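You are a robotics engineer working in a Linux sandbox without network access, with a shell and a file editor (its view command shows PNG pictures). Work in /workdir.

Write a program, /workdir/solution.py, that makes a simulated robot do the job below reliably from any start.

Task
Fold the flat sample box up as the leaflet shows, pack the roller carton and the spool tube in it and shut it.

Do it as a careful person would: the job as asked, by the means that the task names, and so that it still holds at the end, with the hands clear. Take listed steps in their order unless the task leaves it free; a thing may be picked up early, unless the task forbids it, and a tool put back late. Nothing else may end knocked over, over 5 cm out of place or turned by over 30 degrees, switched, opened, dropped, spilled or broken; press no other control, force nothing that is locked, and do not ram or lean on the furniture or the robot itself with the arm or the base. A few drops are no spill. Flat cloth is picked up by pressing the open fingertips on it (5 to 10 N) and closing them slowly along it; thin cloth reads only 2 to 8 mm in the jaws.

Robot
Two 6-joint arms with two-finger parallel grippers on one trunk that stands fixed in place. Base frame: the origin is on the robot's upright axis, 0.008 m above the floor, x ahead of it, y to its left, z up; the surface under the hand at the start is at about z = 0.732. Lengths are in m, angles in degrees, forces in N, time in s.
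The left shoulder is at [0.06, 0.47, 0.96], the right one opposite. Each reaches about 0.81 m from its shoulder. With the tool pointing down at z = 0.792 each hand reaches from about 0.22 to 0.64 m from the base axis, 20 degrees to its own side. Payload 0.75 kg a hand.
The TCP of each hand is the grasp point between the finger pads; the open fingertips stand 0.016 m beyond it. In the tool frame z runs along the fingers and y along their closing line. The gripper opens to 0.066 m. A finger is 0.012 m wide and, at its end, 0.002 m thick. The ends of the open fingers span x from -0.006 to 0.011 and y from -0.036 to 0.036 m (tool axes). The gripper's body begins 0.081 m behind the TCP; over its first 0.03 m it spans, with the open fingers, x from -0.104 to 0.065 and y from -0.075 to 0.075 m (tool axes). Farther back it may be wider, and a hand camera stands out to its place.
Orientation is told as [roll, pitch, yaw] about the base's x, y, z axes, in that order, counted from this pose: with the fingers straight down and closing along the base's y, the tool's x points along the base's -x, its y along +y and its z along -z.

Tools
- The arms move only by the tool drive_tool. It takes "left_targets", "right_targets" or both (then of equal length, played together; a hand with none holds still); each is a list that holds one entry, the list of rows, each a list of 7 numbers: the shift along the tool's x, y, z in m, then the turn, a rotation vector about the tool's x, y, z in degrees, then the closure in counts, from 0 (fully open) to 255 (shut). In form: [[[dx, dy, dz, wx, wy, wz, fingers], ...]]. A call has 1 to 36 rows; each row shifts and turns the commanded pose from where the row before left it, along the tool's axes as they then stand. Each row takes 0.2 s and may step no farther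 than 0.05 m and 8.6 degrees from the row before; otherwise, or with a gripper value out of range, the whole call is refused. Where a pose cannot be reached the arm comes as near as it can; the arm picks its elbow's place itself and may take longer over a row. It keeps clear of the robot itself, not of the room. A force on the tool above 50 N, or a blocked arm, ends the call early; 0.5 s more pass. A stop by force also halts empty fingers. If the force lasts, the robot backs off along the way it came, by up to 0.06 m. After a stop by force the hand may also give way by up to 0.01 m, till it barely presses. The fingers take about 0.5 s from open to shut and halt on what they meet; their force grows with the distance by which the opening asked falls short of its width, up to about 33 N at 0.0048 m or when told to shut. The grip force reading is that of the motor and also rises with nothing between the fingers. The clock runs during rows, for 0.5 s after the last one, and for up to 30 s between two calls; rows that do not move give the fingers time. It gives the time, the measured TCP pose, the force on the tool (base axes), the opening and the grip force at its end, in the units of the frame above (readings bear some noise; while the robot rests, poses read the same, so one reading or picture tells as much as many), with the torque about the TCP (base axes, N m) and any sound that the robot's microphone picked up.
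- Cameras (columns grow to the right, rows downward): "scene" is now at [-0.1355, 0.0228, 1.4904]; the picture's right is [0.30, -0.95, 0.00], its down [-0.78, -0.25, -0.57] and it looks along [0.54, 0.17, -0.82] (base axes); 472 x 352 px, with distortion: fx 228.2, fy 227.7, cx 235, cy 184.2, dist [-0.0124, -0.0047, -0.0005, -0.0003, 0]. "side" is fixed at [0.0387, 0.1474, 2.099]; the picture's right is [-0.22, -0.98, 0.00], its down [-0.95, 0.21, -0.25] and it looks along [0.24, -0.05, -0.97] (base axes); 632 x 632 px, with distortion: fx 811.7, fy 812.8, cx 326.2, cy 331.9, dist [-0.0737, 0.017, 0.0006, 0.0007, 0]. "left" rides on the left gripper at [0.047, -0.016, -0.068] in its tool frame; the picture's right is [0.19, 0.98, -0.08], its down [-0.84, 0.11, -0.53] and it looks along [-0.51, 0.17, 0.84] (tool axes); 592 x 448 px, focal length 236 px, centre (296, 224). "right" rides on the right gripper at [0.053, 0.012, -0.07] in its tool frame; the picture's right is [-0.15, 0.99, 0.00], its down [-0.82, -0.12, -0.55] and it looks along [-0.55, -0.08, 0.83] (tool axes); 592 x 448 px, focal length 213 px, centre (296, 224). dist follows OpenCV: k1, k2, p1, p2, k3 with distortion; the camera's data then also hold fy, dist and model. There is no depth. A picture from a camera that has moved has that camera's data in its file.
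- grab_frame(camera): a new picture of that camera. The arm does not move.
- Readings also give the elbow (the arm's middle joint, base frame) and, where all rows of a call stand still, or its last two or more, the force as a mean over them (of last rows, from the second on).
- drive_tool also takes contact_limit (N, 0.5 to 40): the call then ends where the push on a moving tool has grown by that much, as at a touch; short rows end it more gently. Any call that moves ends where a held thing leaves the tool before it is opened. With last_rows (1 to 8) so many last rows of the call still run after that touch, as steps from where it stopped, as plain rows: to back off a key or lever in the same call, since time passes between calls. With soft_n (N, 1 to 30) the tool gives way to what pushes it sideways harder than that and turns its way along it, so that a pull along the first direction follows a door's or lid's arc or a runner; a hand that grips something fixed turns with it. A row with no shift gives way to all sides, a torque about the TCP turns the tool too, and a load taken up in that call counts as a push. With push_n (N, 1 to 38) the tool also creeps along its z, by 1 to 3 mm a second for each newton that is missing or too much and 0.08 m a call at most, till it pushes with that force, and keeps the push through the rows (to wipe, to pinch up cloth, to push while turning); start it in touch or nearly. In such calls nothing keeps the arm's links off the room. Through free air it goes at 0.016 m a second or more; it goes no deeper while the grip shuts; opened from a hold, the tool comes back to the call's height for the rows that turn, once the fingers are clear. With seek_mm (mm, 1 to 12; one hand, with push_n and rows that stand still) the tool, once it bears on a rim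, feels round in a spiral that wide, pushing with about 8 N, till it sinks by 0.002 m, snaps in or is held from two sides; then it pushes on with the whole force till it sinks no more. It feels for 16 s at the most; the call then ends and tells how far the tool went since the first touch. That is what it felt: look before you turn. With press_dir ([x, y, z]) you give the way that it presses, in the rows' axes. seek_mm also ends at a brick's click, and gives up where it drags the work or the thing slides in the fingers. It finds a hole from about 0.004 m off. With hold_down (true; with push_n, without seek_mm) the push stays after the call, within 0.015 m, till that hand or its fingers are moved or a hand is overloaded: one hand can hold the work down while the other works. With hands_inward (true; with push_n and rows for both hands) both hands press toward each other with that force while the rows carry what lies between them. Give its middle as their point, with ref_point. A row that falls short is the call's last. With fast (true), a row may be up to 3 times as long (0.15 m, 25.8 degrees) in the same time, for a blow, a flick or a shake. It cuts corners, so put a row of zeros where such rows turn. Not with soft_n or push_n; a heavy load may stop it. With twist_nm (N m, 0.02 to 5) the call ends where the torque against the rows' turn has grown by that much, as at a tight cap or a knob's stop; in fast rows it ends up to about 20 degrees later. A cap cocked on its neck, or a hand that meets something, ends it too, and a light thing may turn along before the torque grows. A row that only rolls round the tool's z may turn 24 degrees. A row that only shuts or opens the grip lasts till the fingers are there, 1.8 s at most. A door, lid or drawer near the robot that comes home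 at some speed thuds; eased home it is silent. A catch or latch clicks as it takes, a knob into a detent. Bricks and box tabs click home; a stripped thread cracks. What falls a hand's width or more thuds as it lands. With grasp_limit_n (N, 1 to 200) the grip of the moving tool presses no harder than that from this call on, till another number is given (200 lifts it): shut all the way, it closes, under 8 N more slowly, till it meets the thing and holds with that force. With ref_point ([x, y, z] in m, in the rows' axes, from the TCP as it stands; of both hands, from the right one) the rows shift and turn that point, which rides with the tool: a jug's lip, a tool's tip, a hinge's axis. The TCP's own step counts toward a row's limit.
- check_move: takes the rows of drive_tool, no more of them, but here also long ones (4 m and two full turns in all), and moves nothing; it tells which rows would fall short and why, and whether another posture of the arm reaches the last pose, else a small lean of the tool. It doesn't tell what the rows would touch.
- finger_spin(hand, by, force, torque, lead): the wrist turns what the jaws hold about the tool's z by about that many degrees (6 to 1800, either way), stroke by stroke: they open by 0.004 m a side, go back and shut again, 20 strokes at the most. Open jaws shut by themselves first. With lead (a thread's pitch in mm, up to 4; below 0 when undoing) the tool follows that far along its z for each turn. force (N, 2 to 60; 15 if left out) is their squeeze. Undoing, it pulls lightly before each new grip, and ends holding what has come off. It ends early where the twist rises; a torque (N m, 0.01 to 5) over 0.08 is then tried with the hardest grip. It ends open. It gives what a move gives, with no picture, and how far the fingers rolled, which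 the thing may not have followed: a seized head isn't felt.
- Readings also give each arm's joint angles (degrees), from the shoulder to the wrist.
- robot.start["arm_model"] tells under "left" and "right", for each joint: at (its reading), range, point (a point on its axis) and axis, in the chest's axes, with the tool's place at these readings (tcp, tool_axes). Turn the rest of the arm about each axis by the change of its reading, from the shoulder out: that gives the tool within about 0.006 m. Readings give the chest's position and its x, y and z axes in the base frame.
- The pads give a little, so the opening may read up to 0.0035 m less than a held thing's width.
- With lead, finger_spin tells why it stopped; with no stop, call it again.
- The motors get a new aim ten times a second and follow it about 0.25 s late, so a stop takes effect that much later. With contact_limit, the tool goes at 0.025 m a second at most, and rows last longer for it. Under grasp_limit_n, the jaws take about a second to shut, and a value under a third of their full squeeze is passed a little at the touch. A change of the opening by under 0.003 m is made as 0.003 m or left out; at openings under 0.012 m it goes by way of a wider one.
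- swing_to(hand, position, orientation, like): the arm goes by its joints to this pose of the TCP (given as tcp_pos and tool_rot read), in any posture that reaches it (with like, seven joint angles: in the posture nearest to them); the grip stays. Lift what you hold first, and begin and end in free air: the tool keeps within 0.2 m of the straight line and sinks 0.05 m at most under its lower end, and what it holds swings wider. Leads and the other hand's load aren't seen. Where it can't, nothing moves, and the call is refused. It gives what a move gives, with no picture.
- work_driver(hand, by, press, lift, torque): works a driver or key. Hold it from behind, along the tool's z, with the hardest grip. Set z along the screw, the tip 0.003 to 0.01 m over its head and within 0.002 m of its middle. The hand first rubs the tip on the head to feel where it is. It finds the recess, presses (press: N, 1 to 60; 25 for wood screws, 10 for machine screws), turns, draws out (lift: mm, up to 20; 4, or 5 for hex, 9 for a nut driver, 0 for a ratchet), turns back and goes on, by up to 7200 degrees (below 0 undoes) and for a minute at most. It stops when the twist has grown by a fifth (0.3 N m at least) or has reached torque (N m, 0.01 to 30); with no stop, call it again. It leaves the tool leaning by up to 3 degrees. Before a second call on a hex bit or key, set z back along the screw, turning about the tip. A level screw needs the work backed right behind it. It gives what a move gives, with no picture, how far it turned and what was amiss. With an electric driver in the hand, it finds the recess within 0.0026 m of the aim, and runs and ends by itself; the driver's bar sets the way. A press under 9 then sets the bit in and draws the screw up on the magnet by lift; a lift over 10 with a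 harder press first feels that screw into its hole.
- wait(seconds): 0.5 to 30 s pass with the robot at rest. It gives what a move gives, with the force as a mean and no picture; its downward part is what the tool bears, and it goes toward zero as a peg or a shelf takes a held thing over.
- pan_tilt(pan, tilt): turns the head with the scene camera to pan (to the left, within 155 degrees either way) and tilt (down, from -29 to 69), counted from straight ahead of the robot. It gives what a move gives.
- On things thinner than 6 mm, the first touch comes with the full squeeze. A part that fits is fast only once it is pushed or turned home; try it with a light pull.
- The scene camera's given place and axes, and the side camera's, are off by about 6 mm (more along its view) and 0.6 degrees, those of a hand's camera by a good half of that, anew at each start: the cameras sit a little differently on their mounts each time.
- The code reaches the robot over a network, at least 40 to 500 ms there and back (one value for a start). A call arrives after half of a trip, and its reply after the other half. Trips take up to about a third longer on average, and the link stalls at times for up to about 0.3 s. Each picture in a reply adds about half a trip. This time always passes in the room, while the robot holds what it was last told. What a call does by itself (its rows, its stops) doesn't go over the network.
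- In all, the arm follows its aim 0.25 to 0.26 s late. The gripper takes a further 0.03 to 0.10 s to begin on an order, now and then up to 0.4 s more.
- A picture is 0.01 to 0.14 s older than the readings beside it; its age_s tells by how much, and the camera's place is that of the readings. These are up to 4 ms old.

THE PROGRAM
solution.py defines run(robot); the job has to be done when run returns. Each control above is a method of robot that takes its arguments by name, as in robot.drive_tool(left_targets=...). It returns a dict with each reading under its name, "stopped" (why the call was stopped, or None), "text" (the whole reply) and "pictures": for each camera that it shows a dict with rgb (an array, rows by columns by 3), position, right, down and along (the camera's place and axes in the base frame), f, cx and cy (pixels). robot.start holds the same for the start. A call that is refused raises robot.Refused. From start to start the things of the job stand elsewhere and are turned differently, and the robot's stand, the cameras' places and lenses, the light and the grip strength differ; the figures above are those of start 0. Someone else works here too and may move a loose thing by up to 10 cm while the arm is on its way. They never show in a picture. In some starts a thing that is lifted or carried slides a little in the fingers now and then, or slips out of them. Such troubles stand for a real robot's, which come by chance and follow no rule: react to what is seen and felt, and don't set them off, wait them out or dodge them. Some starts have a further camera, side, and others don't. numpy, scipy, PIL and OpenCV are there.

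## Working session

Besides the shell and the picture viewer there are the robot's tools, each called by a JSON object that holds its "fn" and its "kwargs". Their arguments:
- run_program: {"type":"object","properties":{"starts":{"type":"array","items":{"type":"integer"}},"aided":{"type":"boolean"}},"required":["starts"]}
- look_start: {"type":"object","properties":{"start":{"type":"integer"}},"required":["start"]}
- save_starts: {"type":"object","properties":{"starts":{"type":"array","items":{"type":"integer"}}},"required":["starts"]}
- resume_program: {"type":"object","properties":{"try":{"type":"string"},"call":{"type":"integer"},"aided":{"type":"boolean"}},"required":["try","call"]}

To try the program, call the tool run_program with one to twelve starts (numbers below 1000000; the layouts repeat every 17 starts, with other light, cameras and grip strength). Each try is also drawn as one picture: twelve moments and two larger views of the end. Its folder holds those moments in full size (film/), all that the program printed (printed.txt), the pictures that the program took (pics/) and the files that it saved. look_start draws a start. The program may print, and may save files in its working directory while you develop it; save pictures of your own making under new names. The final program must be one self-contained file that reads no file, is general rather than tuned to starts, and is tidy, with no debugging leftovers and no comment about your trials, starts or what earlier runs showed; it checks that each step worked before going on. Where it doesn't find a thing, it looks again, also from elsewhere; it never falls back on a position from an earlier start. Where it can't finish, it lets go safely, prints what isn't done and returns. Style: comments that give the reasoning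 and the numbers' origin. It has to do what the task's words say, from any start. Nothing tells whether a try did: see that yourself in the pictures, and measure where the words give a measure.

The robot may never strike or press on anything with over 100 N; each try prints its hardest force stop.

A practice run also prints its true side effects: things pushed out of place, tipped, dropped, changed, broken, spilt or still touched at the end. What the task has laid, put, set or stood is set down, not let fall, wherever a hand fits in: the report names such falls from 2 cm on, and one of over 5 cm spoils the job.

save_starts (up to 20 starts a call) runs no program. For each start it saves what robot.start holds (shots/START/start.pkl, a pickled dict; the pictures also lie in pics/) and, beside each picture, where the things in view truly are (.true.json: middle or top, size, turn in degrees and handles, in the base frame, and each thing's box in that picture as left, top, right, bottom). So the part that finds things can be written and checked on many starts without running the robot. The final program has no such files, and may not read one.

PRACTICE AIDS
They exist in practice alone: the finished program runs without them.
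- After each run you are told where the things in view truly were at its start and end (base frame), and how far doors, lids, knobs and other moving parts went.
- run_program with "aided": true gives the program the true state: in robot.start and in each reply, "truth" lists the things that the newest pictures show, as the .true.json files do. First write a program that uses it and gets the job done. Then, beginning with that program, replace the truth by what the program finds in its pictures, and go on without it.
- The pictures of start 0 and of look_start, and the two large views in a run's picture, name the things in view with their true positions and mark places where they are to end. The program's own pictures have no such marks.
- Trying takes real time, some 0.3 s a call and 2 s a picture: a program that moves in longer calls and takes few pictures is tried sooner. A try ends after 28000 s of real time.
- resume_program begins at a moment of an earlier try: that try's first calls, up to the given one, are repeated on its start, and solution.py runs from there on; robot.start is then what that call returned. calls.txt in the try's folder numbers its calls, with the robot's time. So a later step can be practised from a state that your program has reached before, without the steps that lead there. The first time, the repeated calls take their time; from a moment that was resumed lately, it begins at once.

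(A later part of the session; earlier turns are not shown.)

View /workdir/v/a.png

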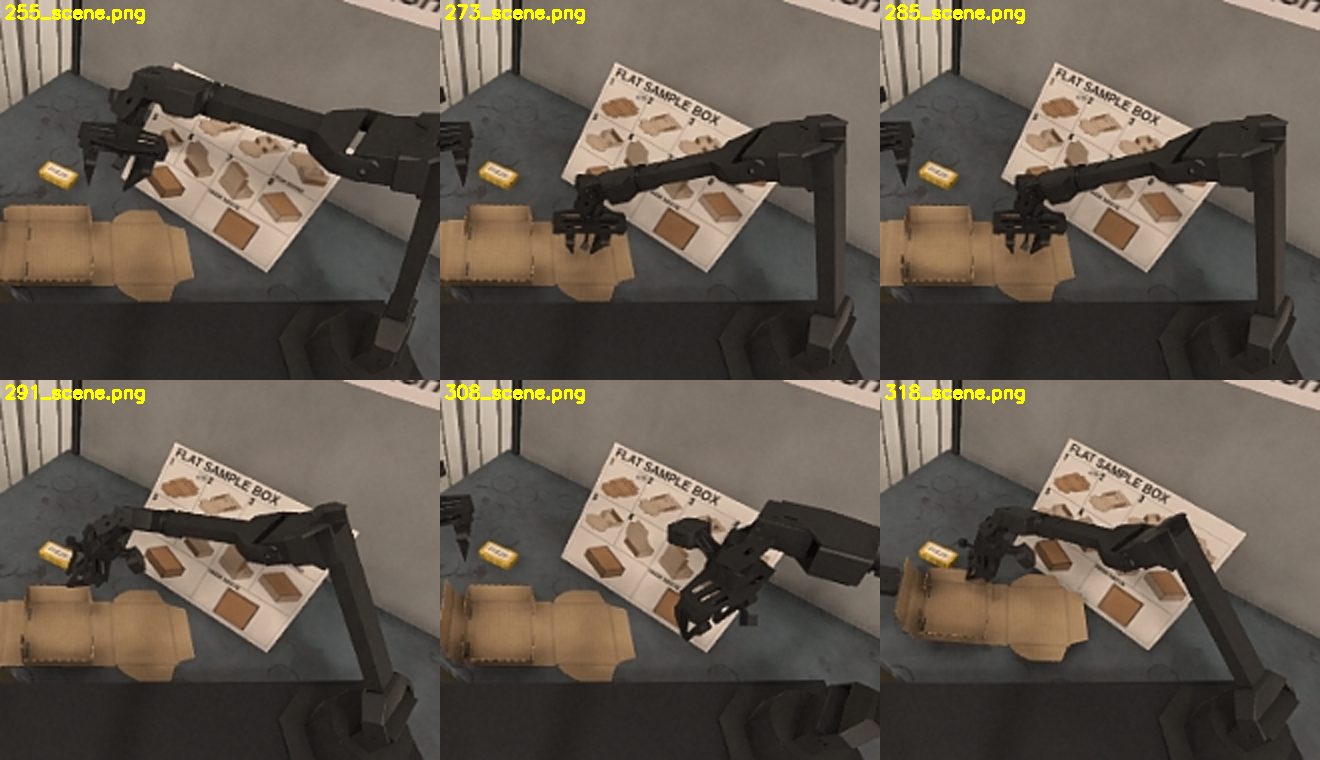

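```bash
cd /workdir && sed -n '/def roll_over/,$p' src/f_fold.py | head -120; grep -n "    def " src/f_fold.py | tail -12; grep -n "self.slide(\|self.bring(" src/*.py
```

```text
442:        def dislike(_, flip, slant, x):
474:    def bend_wing(self, s, degrees, stands):
478:    def fold_wings(self):
490:    def on_inner_wall(self, wall, roll, axes, opening, finger, x=0):
499:    def roll_front(self):
504:        def pose(flip, wall, roll, heading, dip, lean, opening):
512:        def stages():
526:        def work(_, flip):
577:    def set_locked(self):
582:    def lock_front(self):
590:    def press_front(self):
592:        def pose(_, flip, lean):
src/f_fold.py:97:            self.slide(hand, goal)
src/f_fold.py:134:            self.bring(self.best_place(x, options, path_of, touched, dislike, trouble=0.4))
src/f_fold.py:262:            self.slide(hand, goal)
src/f_fold.py:342:        self.bring(self.station(MIDWAY), 3)
src/f_fold.py:356:        self.slide("right", place(right=self.aim("right")))
src/f_fold.py:447:        self.slide("left", goal)
src/f_fold.py:487:        self.bring(np.array([FAR, 0, -5 * DEG]), 2.5)
src/f_fold.py:586:            self.bring(self.station(MIDWAY), 4)
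src/g_pack.py:246:        self.bring(goal, 6)
src/g_pack.py:248:        self.slide("left", goal)
```

```bash
cd /workdir && wc -l src/*.py && sed -n 1,135p src/f_fold.py
```

```text
   249 src/a_geom.py
   364 src/b_vision.py
   172 src/c_motion.py
   173 src/d_plan.py
   396 src/e_look.py
   601 src/f_fold.py
   435 src/g_pack.py
  2390 total


# ---------------------------------------------------------------- folding

SIDES = ((1, "+"), (-1, "-"))
FLIPS = (1, -1)          # the two ways round in which a hand can take the same hold
KEEPS = 0.58             # the share of a bend that a crease keeps, when it is held for some seconds
# How far ahead the box lies: the far side is in reach only when the box is near, and the hand
# clears the robot's deck at the near side only when the box is far.
NEAR, MIDWAY, FAR = 0.32, 0.355, 0.385
OVERBEND = 130           # degrees, so that a side stays at about 75
EAR_BEND = 145           # an ear must stay near square, or its lower corner catches on the wall
WING_BEND = 126          # so that a wing stays at about 73


def press(newtons):
    return (0, 0, -newtons)


def carried(pose, here, there):
    """The pose of a hand that goes with the box from one place to another."""
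    turn = rz(there[2] - here[2])
    return Pose([*there[:2], 0] + turn @ (pose.tip - [*here[:2], 0]), turn @ pose.axes, pose.opening, turn @ pose.push)


class Folder(Surveyor):
    """The leaflet's steps. Each goes by the crease angles as last seen, so it can be tried again."""

    def __init__(self, robot):
        super().__init__(robot)
        self.aside, self.slips, self.misses, self.overbent = 0.0, 0, 0, []
        self.packed_at = None

    def require(self, **least):
        for crease, degrees in least.items():
            if self.est.angle(crease) < degrees:
                raise Stuck(f"the {crease} stays at {self.est.angle(crease):.0f} degrees")

    def rolled(self):
        return self.est.angle("top") + self.est.angle("inner")

    def shape(self, place=None, **degrees):
        """The panels' frames as they are, but for these creases and, if given, the box's place."""
        angles = {**self.est.angles(), **{c: a * DEG for c, a in degrees.items()}}
        x, y, yaw = self.place() if place is None else place
        return folded(angles, np.array([x, y, self.bench() + CARD / 2]), rz(yaw))

    def raised_sides(self):
        """Those that are steep enough for a finger to get under them."""
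        return [side for side in ("side+", "side-") if self.est.angle(side) > 27]

    def station(self, x, yaw=0):
        """Where the box is worked on: between the shoulders, this far ahead."""
        return np.array([x, self.aside, yaw * DEG])

    def choose_station(self):
        """Square before the robot, or as little aside as keeps the blank 20 mm off the leaflet."""
        def room(aside):
            return min(from_solid(self.obstacles["leaflet"],
                                  placed(EDGE_POINT, (FAR, aside, 0), self.bench())).min(), 0.02)
        self.aside = max(np.arange(-8, 9) * 0.005, key=lambda aside: room(aside) - abs(aside) / 4)

    def pinch(self, hand, pose):
        self.move(0.05, rest=4, grasp_limit_n=HARD, **{hand: [pose, pose.but(opening=SHUT)]})
        if not 0.8 * MM < self.est.opening[hand] < CARD + 3 * MM:
            raise Stuck("the fingers have missed the card")

    def slide(self, hand, place):
        """Takes the box, which this hand has by a side, to (x, y, yaw). That side is lifted a
        little, as the soft arm would trail far behind if it pressed the card on the bench."""
        here, pose = self.place(), self.aim(hand).but()
        if not np.allclose(place, here):
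            way = [carried(pose, here, at).but(2 * MM * EZ) for at in np.linspace(here, place, 5)]
            self.move(0.06, rest=1, **{hand: way + [carried(pose, here, place)]})
            self.est.x[self.est.at["place"]] = place + self.lag(hand) * [1, 1, 0]
            self.est.loosen_box(2.5 + np.linalg.norm(self.lag(hand)[:2]) / MM)

    def tipped(self, pose, y, degrees, place=None):
        """The pose of a hand that goes with the box as that tips about a line across it at y (mm)."""
        R, t = self.shape(place)["bottom"]
        turn, pivot = rot(degrees * DEG * R[:, 0]), t + y * MM * R[:, 1]
        return Pose(pivot + turn @ (pose.tip - pivot), turn @ pose.axes, pose.opening)

    def bring(self, place, slack=1.0):
        """Fetches the box to (x, y, yaw) by a side, as nearly as there is room for."""
        for wider in (1, 2, 3):
            if (abs(wrap(place - self.place())) < max(slack, wider) * np.array([0.008, 0.011, 3 * DEG])).all():
                return
            for hand in HANDS:
                if self.aim(hand).push.any():
                    self.withdraw(hand, 0.07)
            angles = {side: self.est.angle(side) for side in self.raised_sides()}
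            try:
                hand, _, goal = self.take_side(angles, HANDS, place)
            except Cramped:
                return
            self.slide(hand, goal)
            self.withdraw(hand, opening=0.04)
            for side, angle in angles.items():
                self.est.expect(side, angle, 3)
            self.inspect(hand)

    def best_place(self, x, options, path_of, touched, dislike=None, trouble=0.0, **holds):
        """Where, near the station x, a step has the most room, and so has a hand that holds the
        box at the pose given for it. The box may stay where it is if that adds less risk than
        the trouble of moving it."""
        here, least = self.place(), 1e9

        def ease(place, start=self.station(x)):
            nonlocal least
            self.est.x[self.est.at["place"]] = place
            card = card_points(self.est.frames())
            gaps = [from_solid(planes, card).min() for planes in self.obstacles.values()]
            gaps.append(0.035 - self.off_bench(card[CARD_PANEL == 0]).max())
            cost = 3 * np.linalg.norm((place - start) * [1, 1, 0.25]) + np.exp(-np.array(gaps) / (6 * MM)).sum()
            cost += sum(self.risk(hand, [(carried(pose, here, place), self.est.frames())], NAMES)
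                        for hand, pose in holds.items())
            cost += self.safest(options, path_of, touched, (), dislike, least + trouble + 0.01 - cost)[1]
            least = min(least, cost)
            return -cost
        steps = np.array([0.012, 0.012, 4 * DEG])
        place, best = climb(ease, self.station(x), steps, 1)
        if best < -1:
            # Between the deck and the leaflet, the best place may lie beyond worse ones.
            around = self.station(x) + np.array(
                list(itertools.product((-4, -2, 0, 2), (-2.5, 0, 2.5), (-2.5, 0, 2.5)))) * steps
            place, best = climb(ease, max([place, *around], key=ease), steps, 1)
        return here if ease(here, here) > best - trouble else place

    def arrange(self, what, x, options, path_of, touched, dislike=None):
        """Chooses a way of doing a step, after moving the box if that is worth it."""
        options = list(options)
        if self.raised_sides() and self.safest(options, path_of, touched, (), dislike, 0.5)[0] is None:
            self.bring(self.best_place(x, options, path_of, touched, dislike, trouble=0.4))
        return self.choose(what, options, path_of, touched, (), dislike)
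```

```bash
cd /workdir && sed -n 335,362p src/f_fold.py; echo ......; sed -n 470,600p src/f_fold.py
```

```text
                                  for k in np.linspace(0.2, 1, 5)]})
        self.withdraw(hand, opening=0.024)
        self.inspect(hand, 0.6 * PANELS[panel][1][1] / MM)
        self.require(**{panel: KEEPS * degrees - 18})

    def fold_ears(self, end):
        hand, way, places = ("left", 1, (-190, -220)) if end == "front" else ("right", -1, (150, 140))
        self.bring(self.station(MIDWAY), 3)
        for s, tag in SIDES:
            grips = [(s * 116, way * 105, (s > 0) * 180 + s * way * slant) for slant in (-10, 0, 15, 30)]
            stands = [{}, {"side" + tag: (85, 85)}, {"side" + tag: (95, 88)}]
            if self.est.angle(end + " ear" + tag) < KEEPS * EAR_BEND - 18:
                self.bend(hand, end + " ear" + tag, grips, EAR_BEND, stands, MIDWAY, places, 12)
        self.withdraw(other(hand))

    def hold_far_side(self, options, work, touched, dislike, last, tip=(0, 0)):
        """The right hand takes the box to where the left one's work has room, and keeps clear of
        that work's last pose. Gives its pose for any angle of the side."""
        place = functools.partial(self.best_place, FAR, options, work, touched, dislike, 0.2)
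        _, hold, _ = self.take_side(["side+"], ["right"], place(right=self.on_side("side+", -1, -20, -30)),
                                    90, [last], (-40, -20), tip)
        self.slide("right", place(right=self.aim("right")))
        return hold

    def raise_front(self):
        """The right hand tips the blank by its far side, so that one finger of the left hand gets
        under the inner wall's edge. That finger walks the whole front up, close to the held side."""
        edge, tip = PANELS["inner"][3][:, 1].max() / MM - 2, (-160, 6)
......
        self.take_turn("right")
        self.inspect("right", -100)
        self.require(back=25)

    def bend_wing(self, s, degrees, stands):
        grips = [(s * 106, y, 90 + s * slant) for slant in (25, 35, 45, 60) for y in (-228, -205)]
        self.bend("right", "wing+" if s > 0 else "wing-", grips, degrees, stands, FAR, (10, 25), 28)

    def fold_wings(self):
        """Wings and flap are left short of square, as their spring is what holds the lid shut."""
        for s, tag in SIDES:
            if self.est.angle("wing" + tag) < KEEPS * WING_BEND - 18:
                self.bend_wing(s, WING_BEND, [{}, {"back": (None, 55)}])
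        if self.est.angle("flap") < KEEPS * 93 - 18:
            self.bend("right", "flap", [(1.1 * slant, -280, 90 + slant) for slant in (0, -20, -30, -40, -50)], 93,
                      [{"back": (None, a), "lid": (None, 0)} for a in (50, 45, 40, 35, 30)], FAR, (10, 25), 28)
        self.withdraw("left", 0.08)
        self.bring(np.array([FAR, 0, -5 * DEG]), 2.5)
        self.press_front()

    def on_inner_wall(self, wall, roll, axes, opening, finger, x=0):
        """One fingertip on the outside of the inner wall, 8 mm short of its tab's edge, with the
        front wall at one angle and the two creases above it at another, taken together."""
        R, t = folded({"front": wall * DEG, "top": roll * DEG / 2, "inner": roll * DEG / 2})["inner"]
        point = R @ [x, 170, -1.5] + t / MM
        push = R[:, 2] * (1.5 + roll / 20) if roll <= 90 else (0, (roll - 90) / 25, -8)
        frame = self.est.frames()["bottom"]
        return on_panel(frame, point, axes, opening, finger).but(push=frame[0] @ push)

    def roll_front(self):
        """While a side leans outward, its ear sticks up and jams the inner wall. So the right
        hand holds the far side upright, and the left one's spare finger pushes the near side in."""
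        hand, x = "left", -53 - 4 * min(self.misses, 2)

        def pose(flip, wall, roll, heading, dip, lean, opening):
            """One finger on the inner wall; the other lies toward this heading, and dips."""
            closing = rz(heading * DEG) @ ry(dip * DEG) @ EX
            along = rot(lean * DEG * closing) @ rz(heading * DEG) @ ry(dip * DEG) @ -EZ
            if opening is None:
                opening = (86 + x) / math.cos(dip * DEG) * MM
            return self.on_inner_wall(wall, roll, aimed(along, flip * closing), opening, -flip, x)

        def stages():
            """Up to where the inner wall lies level, 10 mm over the ears; there the side is pushed
            in. Then down, and round till the spare finger stands outside the front wall."""
            wall, roll = self.est.angle("front"), min(self.rolled(), 120)
            dips = np.arctan(np.array([21.5, 14, 7, 2]) / (86 + x)) / DEG       # that keep it 10 mm down the side
            later = [((wall + 88) / 2, (roll + 60) / 2, 180, 18, 18, OPEN), (88, 60, 180, 24, 15, OPEN),
                     (88, 72, 180, 26, 10, OPEN), (88, 86, 180, dips[0], 10, OPEN), (88, 86, 180, dips[0], 10, None),
                     (88, 103, 180, dips[1], 5, None), (88, 120, 180, dips[2], 0, None),
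                     (88, 135, 180, dips[3], 0, None),
                     (88, 135, 180, 0, 0, OPEN), (88, 135, 150, -4, 0, OPEN), (88, 135, 120, -8, 0, OPEN),
                     (88, 135, 90, -12, 0, OPEN), (90, 135, 90, -12, 0, 0.047), (90, 150, 90, -12, 0, 0.039)]
            return ([(max(wall - 22, 18), roll - 8, 180, 8, 15, OPEN)]
                    + [(w + r - max(r, roll), max(r, roll), *rest) for w, r, *rest in later])

        def work(_, flip):
            return [(pose(flip, *s), self.shape(front=s[0], top=s[1] / 2, inner=s[1] / 2)) for s in stages()[::2]]
        options = list(itertools.product([hand], FLIPS))
        touched = ("bottom", "front", "top", "inner", "front ear+", "front ear-", "side-")
        hold = self.hold_far_side(options, work, touched, None, pose(1, *stages()[-1]))
        self.move(0.05, right=hold(89).but(push=press(14)))
        self.est.expect("front", self.est.angle("front") - 3, 9)      # the far ear may have come down on it
        _, flip = self.choose("roll the front wall", options, work, touched, [self.aim("right")])
        outward = self.est.box_pose()[1][:, 1]
        self.travel(hand, pose(flip, *stages()[0]).back(0.025).but(0.012 * outward))
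        self.look("scene", "right", hand)
        path = [pose(flip, *s) for s in stages()]
        path[0] = path[0].but(np.interp(self.est.angle("front"), (25, 45), (0.014, 0)) * outward)
        for crease, angle in (("front", 50), ("top", 55), ("inner", max(self.est.angle("inner"), 22))):
            self.est.expect(crease, angle, 8)
        self.move(0.04, rest=2, left=path[:5])
        if self.lag(hand)[2] > 0.009:
            self.misses += 1
            raise Stuck("the spare finger has come down on the near side")
        # Too high, the spare finger would pass over the side; too low, the ears would stay caught.
        level = [p.but(np.clip(-self.lag(hand)[2], -0.008, 0.005) * EZ, push=p.push) for p in path[4:6]]
        self.move(0.04, rest=7, left=level[:1] * 2 + level[1:])
        self.move(0.04, rest=2, left=path[6:])
        if self.lag(hand)[2] > 0.014:
            raise Stuck("an ear is in the way of the inner wall")
        self.est.expect("inner", 50, 8)
        # The hand leans, so that the squeeze lifts the inner wall's tabs over the bottom to their
        # slots. Each squeeze softens the crease that resists this.
        home = pose(flip, 90, 180, 90, -12, 0, 0.017)
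        self.sounds.clear()
        for _ in range(4):
            self.move(0.02, rest=12, grasp_limit_n=HARD, left=home.but(0.012 * EZ, SHUT))
            if self.est.opening[hand] < 2.4 * CARD:          # wall, ear and inner wall make three layers
                self.est.expect("front", 30, 15)
                raise Stuck("the fingers have missed the front wall")
            self.move(0.02, right=hold(91).but(push=press(14)))
            for grip, newtons in ((12, 15), (12, 30), (12, 45), (8, 40), (5, 25)):
                self.move(0.02, rest=3, grasp_limit_n=grip, left=home.but(0.005 * EZ, SHUT, press(newtons)))
                if "".join(self.sounds).count("click") > 1:
                    break
            if "click" in "".join(self.sounds):
                self.set_locked()
                break
            self.move(0.02, rest=4, grasp_limit_n=HARD,
                      left=[home.but(0.008 * EZ, 0.03), pose(flip, 90, 158, 90, -12, 0, 0.033)])
        self.withdraw(hand, 0.07, 0.03)
        self.withdraw("right", 0.06, 0.03)
        self.take_turn(hand)
        self.inspect(hand, 30)
        self.require(front=80)

    def set_locked(self):
        self.locked = ("front", "top", "inner", "side+", "side-", "front ear+", "front ear-")
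        for crease in self.locked:
            self.est.expect(crease, 89.5, 2)

    def lock_front(self):
        if self.est.angle("front") < 36:
            self.raise_front()
        if self.est.angle("front") < 80:
            self.bring(self.station(MIDWAY), 4)
            self.roll_front()
        self.press_front()

    def press_front(self):
        """Presses on the rolled wall's top, so that the tabs are fully home."""
        def pose(_, flip, lean):
            return on_panel(self.est.frames()["bottom"], (0, 70.8, 50), rx(lean * DEG) @ aimed(-EZ, flip * EX), 0.05)
        self.take_turn("left")
        way = self.choose("press the front wall", itertools.product(["left"], FLIPS, (0, -10)),
                          lambda *way: [(pose(*way), self.shape())], NAMES, dislike=lambda _, flip, lean: -lean / 50)
        self.travel("left", pose(*way).but(0.03 * EZ))
        self.look("left")
        self.move(0.03, rest=10, left=[pose(*way).but(push=press(newtons)) for newtons in (0, 15, 35)])
        self.withdraw("left")
```

```bash
cd /workdir && sed -n 136,335p src/f_fold.py
```

```text
    def bear_down(self, hand, pose, newtons):
        self.move(0.05, **{hand: [pose.but(5 * MM * EZ)]
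                           + [pose.but(push=press(k * newtons)) for k in (0, 0.3, 0.6, 1)]})

    def lever(self, x, sides):
        """One stroke at a side that lies too flat for a finger to get under it. One finger pins
        the bottom 12 mm from the crease, the other squeezes the side's cut edge, and the hand
        tilts inward, so no net force shoves the light blank."""
        def span(side):
            return (12 + 48 * math.cos(self.est.angle(side) * DEG)) * MM

        def pose(side, flip, along, lean, tilt, width, height=0, inset=12):
            _, at, out, _ = PANELS[side]
            hinge = np.cross(out, EZ)
            axes = rot(tilt * DEG * hinge) @ rot(lean * DEG * out) @ aimed(-EZ, flip * out)
            height += 1.5 + 5 * abs(math.sin(lean * DEG))
            return on_panel(self.est.frames()["bottom"], at / MM - inset * out + along * hinge + height * EZ,
                            axes, width, -flip)

        def path(_, top, side, *hold):
            return [(pose(side, *hold, tilt, OPEN if tilt < 0 else span(side) - 2 * MM),
                     self.shape(**{side: self.est.angle(side) + max(tilt, 0)})) for tilt in (-3, top / 2, top)]

        def dislike(hand, top, side, flip, along, lean):
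            return ((40 - top) / 20 + abs(along) / 500 + abs(lean) / (40 if self.est.angle(side) < 8 else 200)
                    + 0.2 * (hand != self.busy))
        # Tilted by over 40 degrees, the sharp fingertip would dig into the card.
        hand, top, *hold = self.arrange(
            "lever up a side", x,
            itertools.product(HANDS, (40, 32), sides, FLIPS, (-50, -25, 0, 25, 50), (0, -10, 10, -20, 20)),
            path, ("bottom", *sides), dislike)
        angle, width = self.est.angle(hold[0]), span(hold[0])
        self.take_turn(hand)
        self.travel(hand, pose(*hold, -3.5, OPEN, 18 + 48 * math.sin(angle * DEG), 14))
        self.look(hand)
        # The pinning finger slides while the jaws close, so it presses hard only after that.
        self.bear_down(hand, pose(*hold, -3.5, OPEN, 0, 14), 10)
        self.move(0.05, rest=2, **{hand: pose(*hold, -3.5, width + MM, 0, 13).but(push=press(10))})
        self.move(0.05, rest=3, **{hand: [pose(*hold, -2, width + MM, 0, 13).but(push=press(n)) for n in (25, 40)]})
        # The edge is lifted by friction, so a stiff crease needs a hard squeeze, and the pin must
        # stand that, short of the 50 N at which the robot stops. Hence the force readings on the way.
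        grip, pin = ((15, 33), (21, 39), (26, 42), (19, 42), (30, 43))[self.slips % 5]

        def stroke(tilt, newtons):
            return pose(*hold, tilt, width - (1.5 + 0.1 * tilt) * MM).but(opening=width - 16 * MM, push=press(newtons))
        asked = 40 + (31 - np.clip(self.force[hand][2], 14, 33)) / 0.7
        self.move(0.05, grasp_limit_n=15, **{hand: [stroke(tilt, asked) for tilt in [-2.5] * 7 + [0, 4]]})
        for share, tilts in ((0.6, (6, 8)), (1, (11, 14)), (1, (17, 20))):
            asked += np.clip(pin - np.linalg.norm(self.force[hand]), -8, 8)
            self.move(0.05, grasp_limit_n=15 + share * (grip - 15), **{hand: [stroke(tilt, asked) for tilt in tilts]})
        # From here on the press adds to the squeeze, and would pull the pin along.
        self.move(0.05, rest=12, grasp_limit_n=0.7 * grip,
                  **{hand: [stroke(tilt, asked - tilt + (45 - pin) / 0.7) for tilt in range(24, top + 1, 4)]})
        # If the jaws have closed as far as they were told, they have slipped off the flat side.
        reached = angle + (14 if angle < 15 and self.est.opening[hand] < width - 13 * MM else top - 5)
        self.move(0.05, **{hand: stroke(20, 14)})
        # The jaws are quicker than the arm, and would drag the blank if the pin were still on it.
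        self.move(0.05, grasp_limit_n=HARD,
                  **{hand: [pose(*hold, 15, width - 4 * MM, 4)] * 3 + [pose(*hold, 15, OPEN, 6)]})
        self.withdraw(hand)
        self.est.expect(hold[0], max(KEEPS * reached, angle), 8)
        # From the robot, the far side has the same outline at 10 as at 45 degrees; from here it has not.
        self.est.loosen_box(6)
        self.make_out([self.view("scene"), self.view(hand)])
        self.inspect(hand, 0)
        self.slips += self.est.angle(hold[0]) < angle + 5

    def on_side(self, side, flip, along, lean, angle=90, opening=SHUT, place=None):
        """A pinch deep down a side; once the back is up, at its rim, above what may lie in the box."""
        _, at, out, _ = PANELS[side]
        height = 38 if self.est.angle("back") > 25 else 16
        return on_panel(self.shape(place, **{side: angle})[side], at / MM + height * out + along * EY,
                        rz(lean * DEG) @ aimed(-out, flip * EZ), opening)

    def take_side(self, sides, hands, goal, bend=90, partners=(), places=(-40, -20, 0, 20, 40), tip=(0, 0), **later):
        """Squeezes a half-raised side upright between the fingers, in a way that leaves room to
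        bend it on, to slide the box to the goal, and to tip it or to set later crease angles there. Gives
        the hand, its pose for any angle of the side, and how far it can take the box."""
        def astride(side, *hold):
            outward = 0.024 * math.cos(self.est.angle(side) * DEG)
            return pose(side, *hold, 90, 0.024 + 1.8 * outward).but(
                self.est.box_pose()[1] @ PANELS[side][2] * outward - 0.6 * outward * EZ)

        def path(_, share, side, *hold):
            there = here + share * miss
            stops = [(here, 90), (here, bend), ((here + there) / 2, 90), (there, 90)]
            return ([(astride(side, *hold), self.shape())]
                    + [(pose(side, *hold, angle, CARD, at), self.shape(at, **{side: angle})) for at, angle in stops]
                    + [(self.tipped(pose(side, *hold, 90, CARD, there), *tip, there),
                        self.shape(there, **{side: 90}, **later))])

        def dislike(hand, share, side, flip, along, lean):
            return 1.5 * (1 - share) + abs(along) / 300 + abs(lean) / 300 + 0.2 * (hand != self.busy)
        pose, here, miss = self.on_side, self.place(), wrap(goal - self.place())
        hand, share, *hold = self.choose(
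            "take a side",
            itertools.product(hands, (1, 0.6, 0.3), sides, FLIPS, places, (0, -10, 10, -20, 20, -30, 30, -45, 45)),
            path, ("bottom", *sides), partners, dislike)
        self.take_turn(hand)
        self.travel(hand, astride(*hold).but((self.bench() + 0.073 - pose(*hold).tip[2]) * EZ))
        self.look(hand)
        self.move(0.05, **{hand: astride(*hold)})
        self.move(0.025, rest=3, **{hand: pose(*hold, 90)})
        self.est.expect(hold[0], 88, 6)
        if not 0.8 * MM < self.est.opening[hand] < 13 * MM:
            raise Stuck("the fingers have missed a side")
        return hand, functools.partial(pose, *hold), here + share * miss

    def raise_side(self, to_do):
        """Levers up a side, whichever has more room, until it can be pinched and overbent. The
        first is done where the blank lies; from then on it is a handle to move the blank by."""
        for _ in range(12):
            low = [side for side in ("side+", "side-") if self.est.angle(side) < (45 if side in self.overbent else 62)]
            if len(low) < to_do:
                return
            side = max(low, key=lambda side: (side not in self.overbent, self.est.angle(side)))
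            x, next_x = (NEAR, FAR) if side == "side+" else (FAR, NEAR)
            if side not in self.raised_sides():
                self.lever(x, low if max(map(self.est.angle, low)) < 8 else [side])
                continue
            hand, pose, goal = self.take_side([side], HANDS, self.station(next_x if len(low) > 1 else MIDWAY), OVERBEND)
            self.move(0.05, **{hand: [pose(110), pose(OVERBEND)]})
            self.call("wait", seconds=7)
            self.overbent.append(side)
            self.move(0.05, **{hand: [pose(110), pose(90)]})
            self.slide(hand, goal)
            self.est.expect(side, KEEPS * OVERBEND, 8)
            self.withdraw(hand, opening=0.045)
            self.inspect(hand)
        raise Stuck("a side does not stay up")

    def holding_down(self, hand, places, work, x=0):
        """How to stand both open fingertips on the flat card, at one of these places along it,
        clear of the other hand's work. Gives a function for that pose."""
        level, yaws = 1.5, range(0, 360, 15)
        if self.packed_at is not None:       # the bottom is covered, so they stand along the stiff tube
            places, level, yaws = (self.packed_at,), 24, (90, 270)

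        def pose(y, yaw, lean):
            return on_panel(self.est.frames()["bottom"], (x, y, level + 5 * abs(math.sin(lean * DEG))),
                            rz(yaw * DEG) @ ry(lean * DEG) @ DOWN, 0.04)
        flat = [n for n in NAMES if all(frames[n][0][2, 2] > 0.98 for _, frames in work)]
        work = [work[0], work[len(work) // 2], work[-1]]
        _, *hold = self.choose(
            "hold the box down", itertools.product([hand], places, yaws, (0, -15, 15, -25, 25, -35, 35)),
            lambda _, *hold: [(pose(*hold), frames) for _, frames in work], flat, [p for p, _ in work],
            lambda _, y, yaw, lean: abs(lean) / 300 + places.index(y) / 10)
        return functools.partial(pose, *hold)

    def bend(self, hand, panel, grips, degrees, stands, x, places, newtons):
        """Pinches a free panel by its faces and turns it about its crease. Each grip is a point
        of the flat blank (mm) and the heading in which the fingers come to it. To gain room,
        the hand may also move a crease below: a stand gives its first and last angle."""
        def shape(stand, share):
            spans = {**stand, panel: (None, degrees)}
            return self.shape(**{c: b + (1 - share) * ((a or self.est.angle(c)) - b) for c, (a, b) in spans.items()})

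        def pose(flip, grip, frames, opening=SHUT):
            """A light pull along the lid keeps that straight."""
            return on_panel(frames[panel], (*grip[:2], 0), aimed(rz(grip[2] * DEG) @ EX, flip * EZ),
                            opening).but(push=-4 * hangs_on(panel, "lid") * frames["lid"][0][:, 1])

        def astride(flip, grip, stand, back):
            axes = pose(flip, grip, shape(stand, 0)).axes
            return Pose(pose(flip, grip, self.shape()).tip - back * axes[:, 2], axes, 0.03)

        def path(_, flip, grip, stand):
            shapes = [shape(stand, share) for share in np.linspace(0, 1, 6)]
            return [(astride(flip, grip, stand, 0.04), self.shape())] + [(pose(flip, grip, s, CARD), s) for s in shapes]

        def dislike(_, flip, grip, stand):
            return 0.18 * stands.index(stand)
        options, holder = list(itertools.product([hand], FLIPS, grips, stands)), other(hand)
        way = self.arrange("bend the " + panel, x, options, path, (panel,), dislike)
        if self.aim(holder).push.any():
            bearable = self.risk(hand, path(*way), (panel,)) + dislike(*way) + 0.35
            if self.safest(options, path, (panel,), [self.aim(holder)], dislike, bearable)[0] is None:
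                self.withdraw(holder, 0.07)
        if not self.aim(holder).push.any():
            down = self.holding_down(holder, places, path(*way))
            self.take_turn(holder)
            self.travel(holder, down().back(0.06))
            self.look(holder)
            self.bear_down(holder, down(), newtons)
        _, *hold, stand = self.choose("bend the " + panel, options, path, (panel,), [self.aim(holder)], dislike)
        self.travel(hand, astride(*hold, stand, 0.04))
        self.look(hand)
        self.move(0.05, **{hand: astride(*hold, stand, 0)})
        self.pinch(hand, pose(*hold, shape(stand, 0)).but())
        self.move(0.06, **{hand: [pose(*hold, shape(stand, share)) for share in np.linspace(0, 1, 13)[1:]]})
        # A crease that is bent back comes forward again by 12 degrees at most.
        eased = {c: (b, a or np.clip(self.est.angle(c), KEEPS * b, b + 12)) for c, (a, b) in stand.items()}
        eased[panel] = (degrees, max(KEEPS * degrees + 3, self.est.angle(panel)))
        for crease, (_, rest) in eased.items():
            if "side" not in crease:
                self.est.expect(crease, rest - 2, 8 if crease == panel else 5)
        self.call("wait", seconds=6)
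        self.move(0.06, **{hand: [pose(*hold, self.shape(**{c: a + k * (b - a) for c, (a, b) in eased.items()}))
                                  for k in np.linspace(0.2, 1, 5)]})
```

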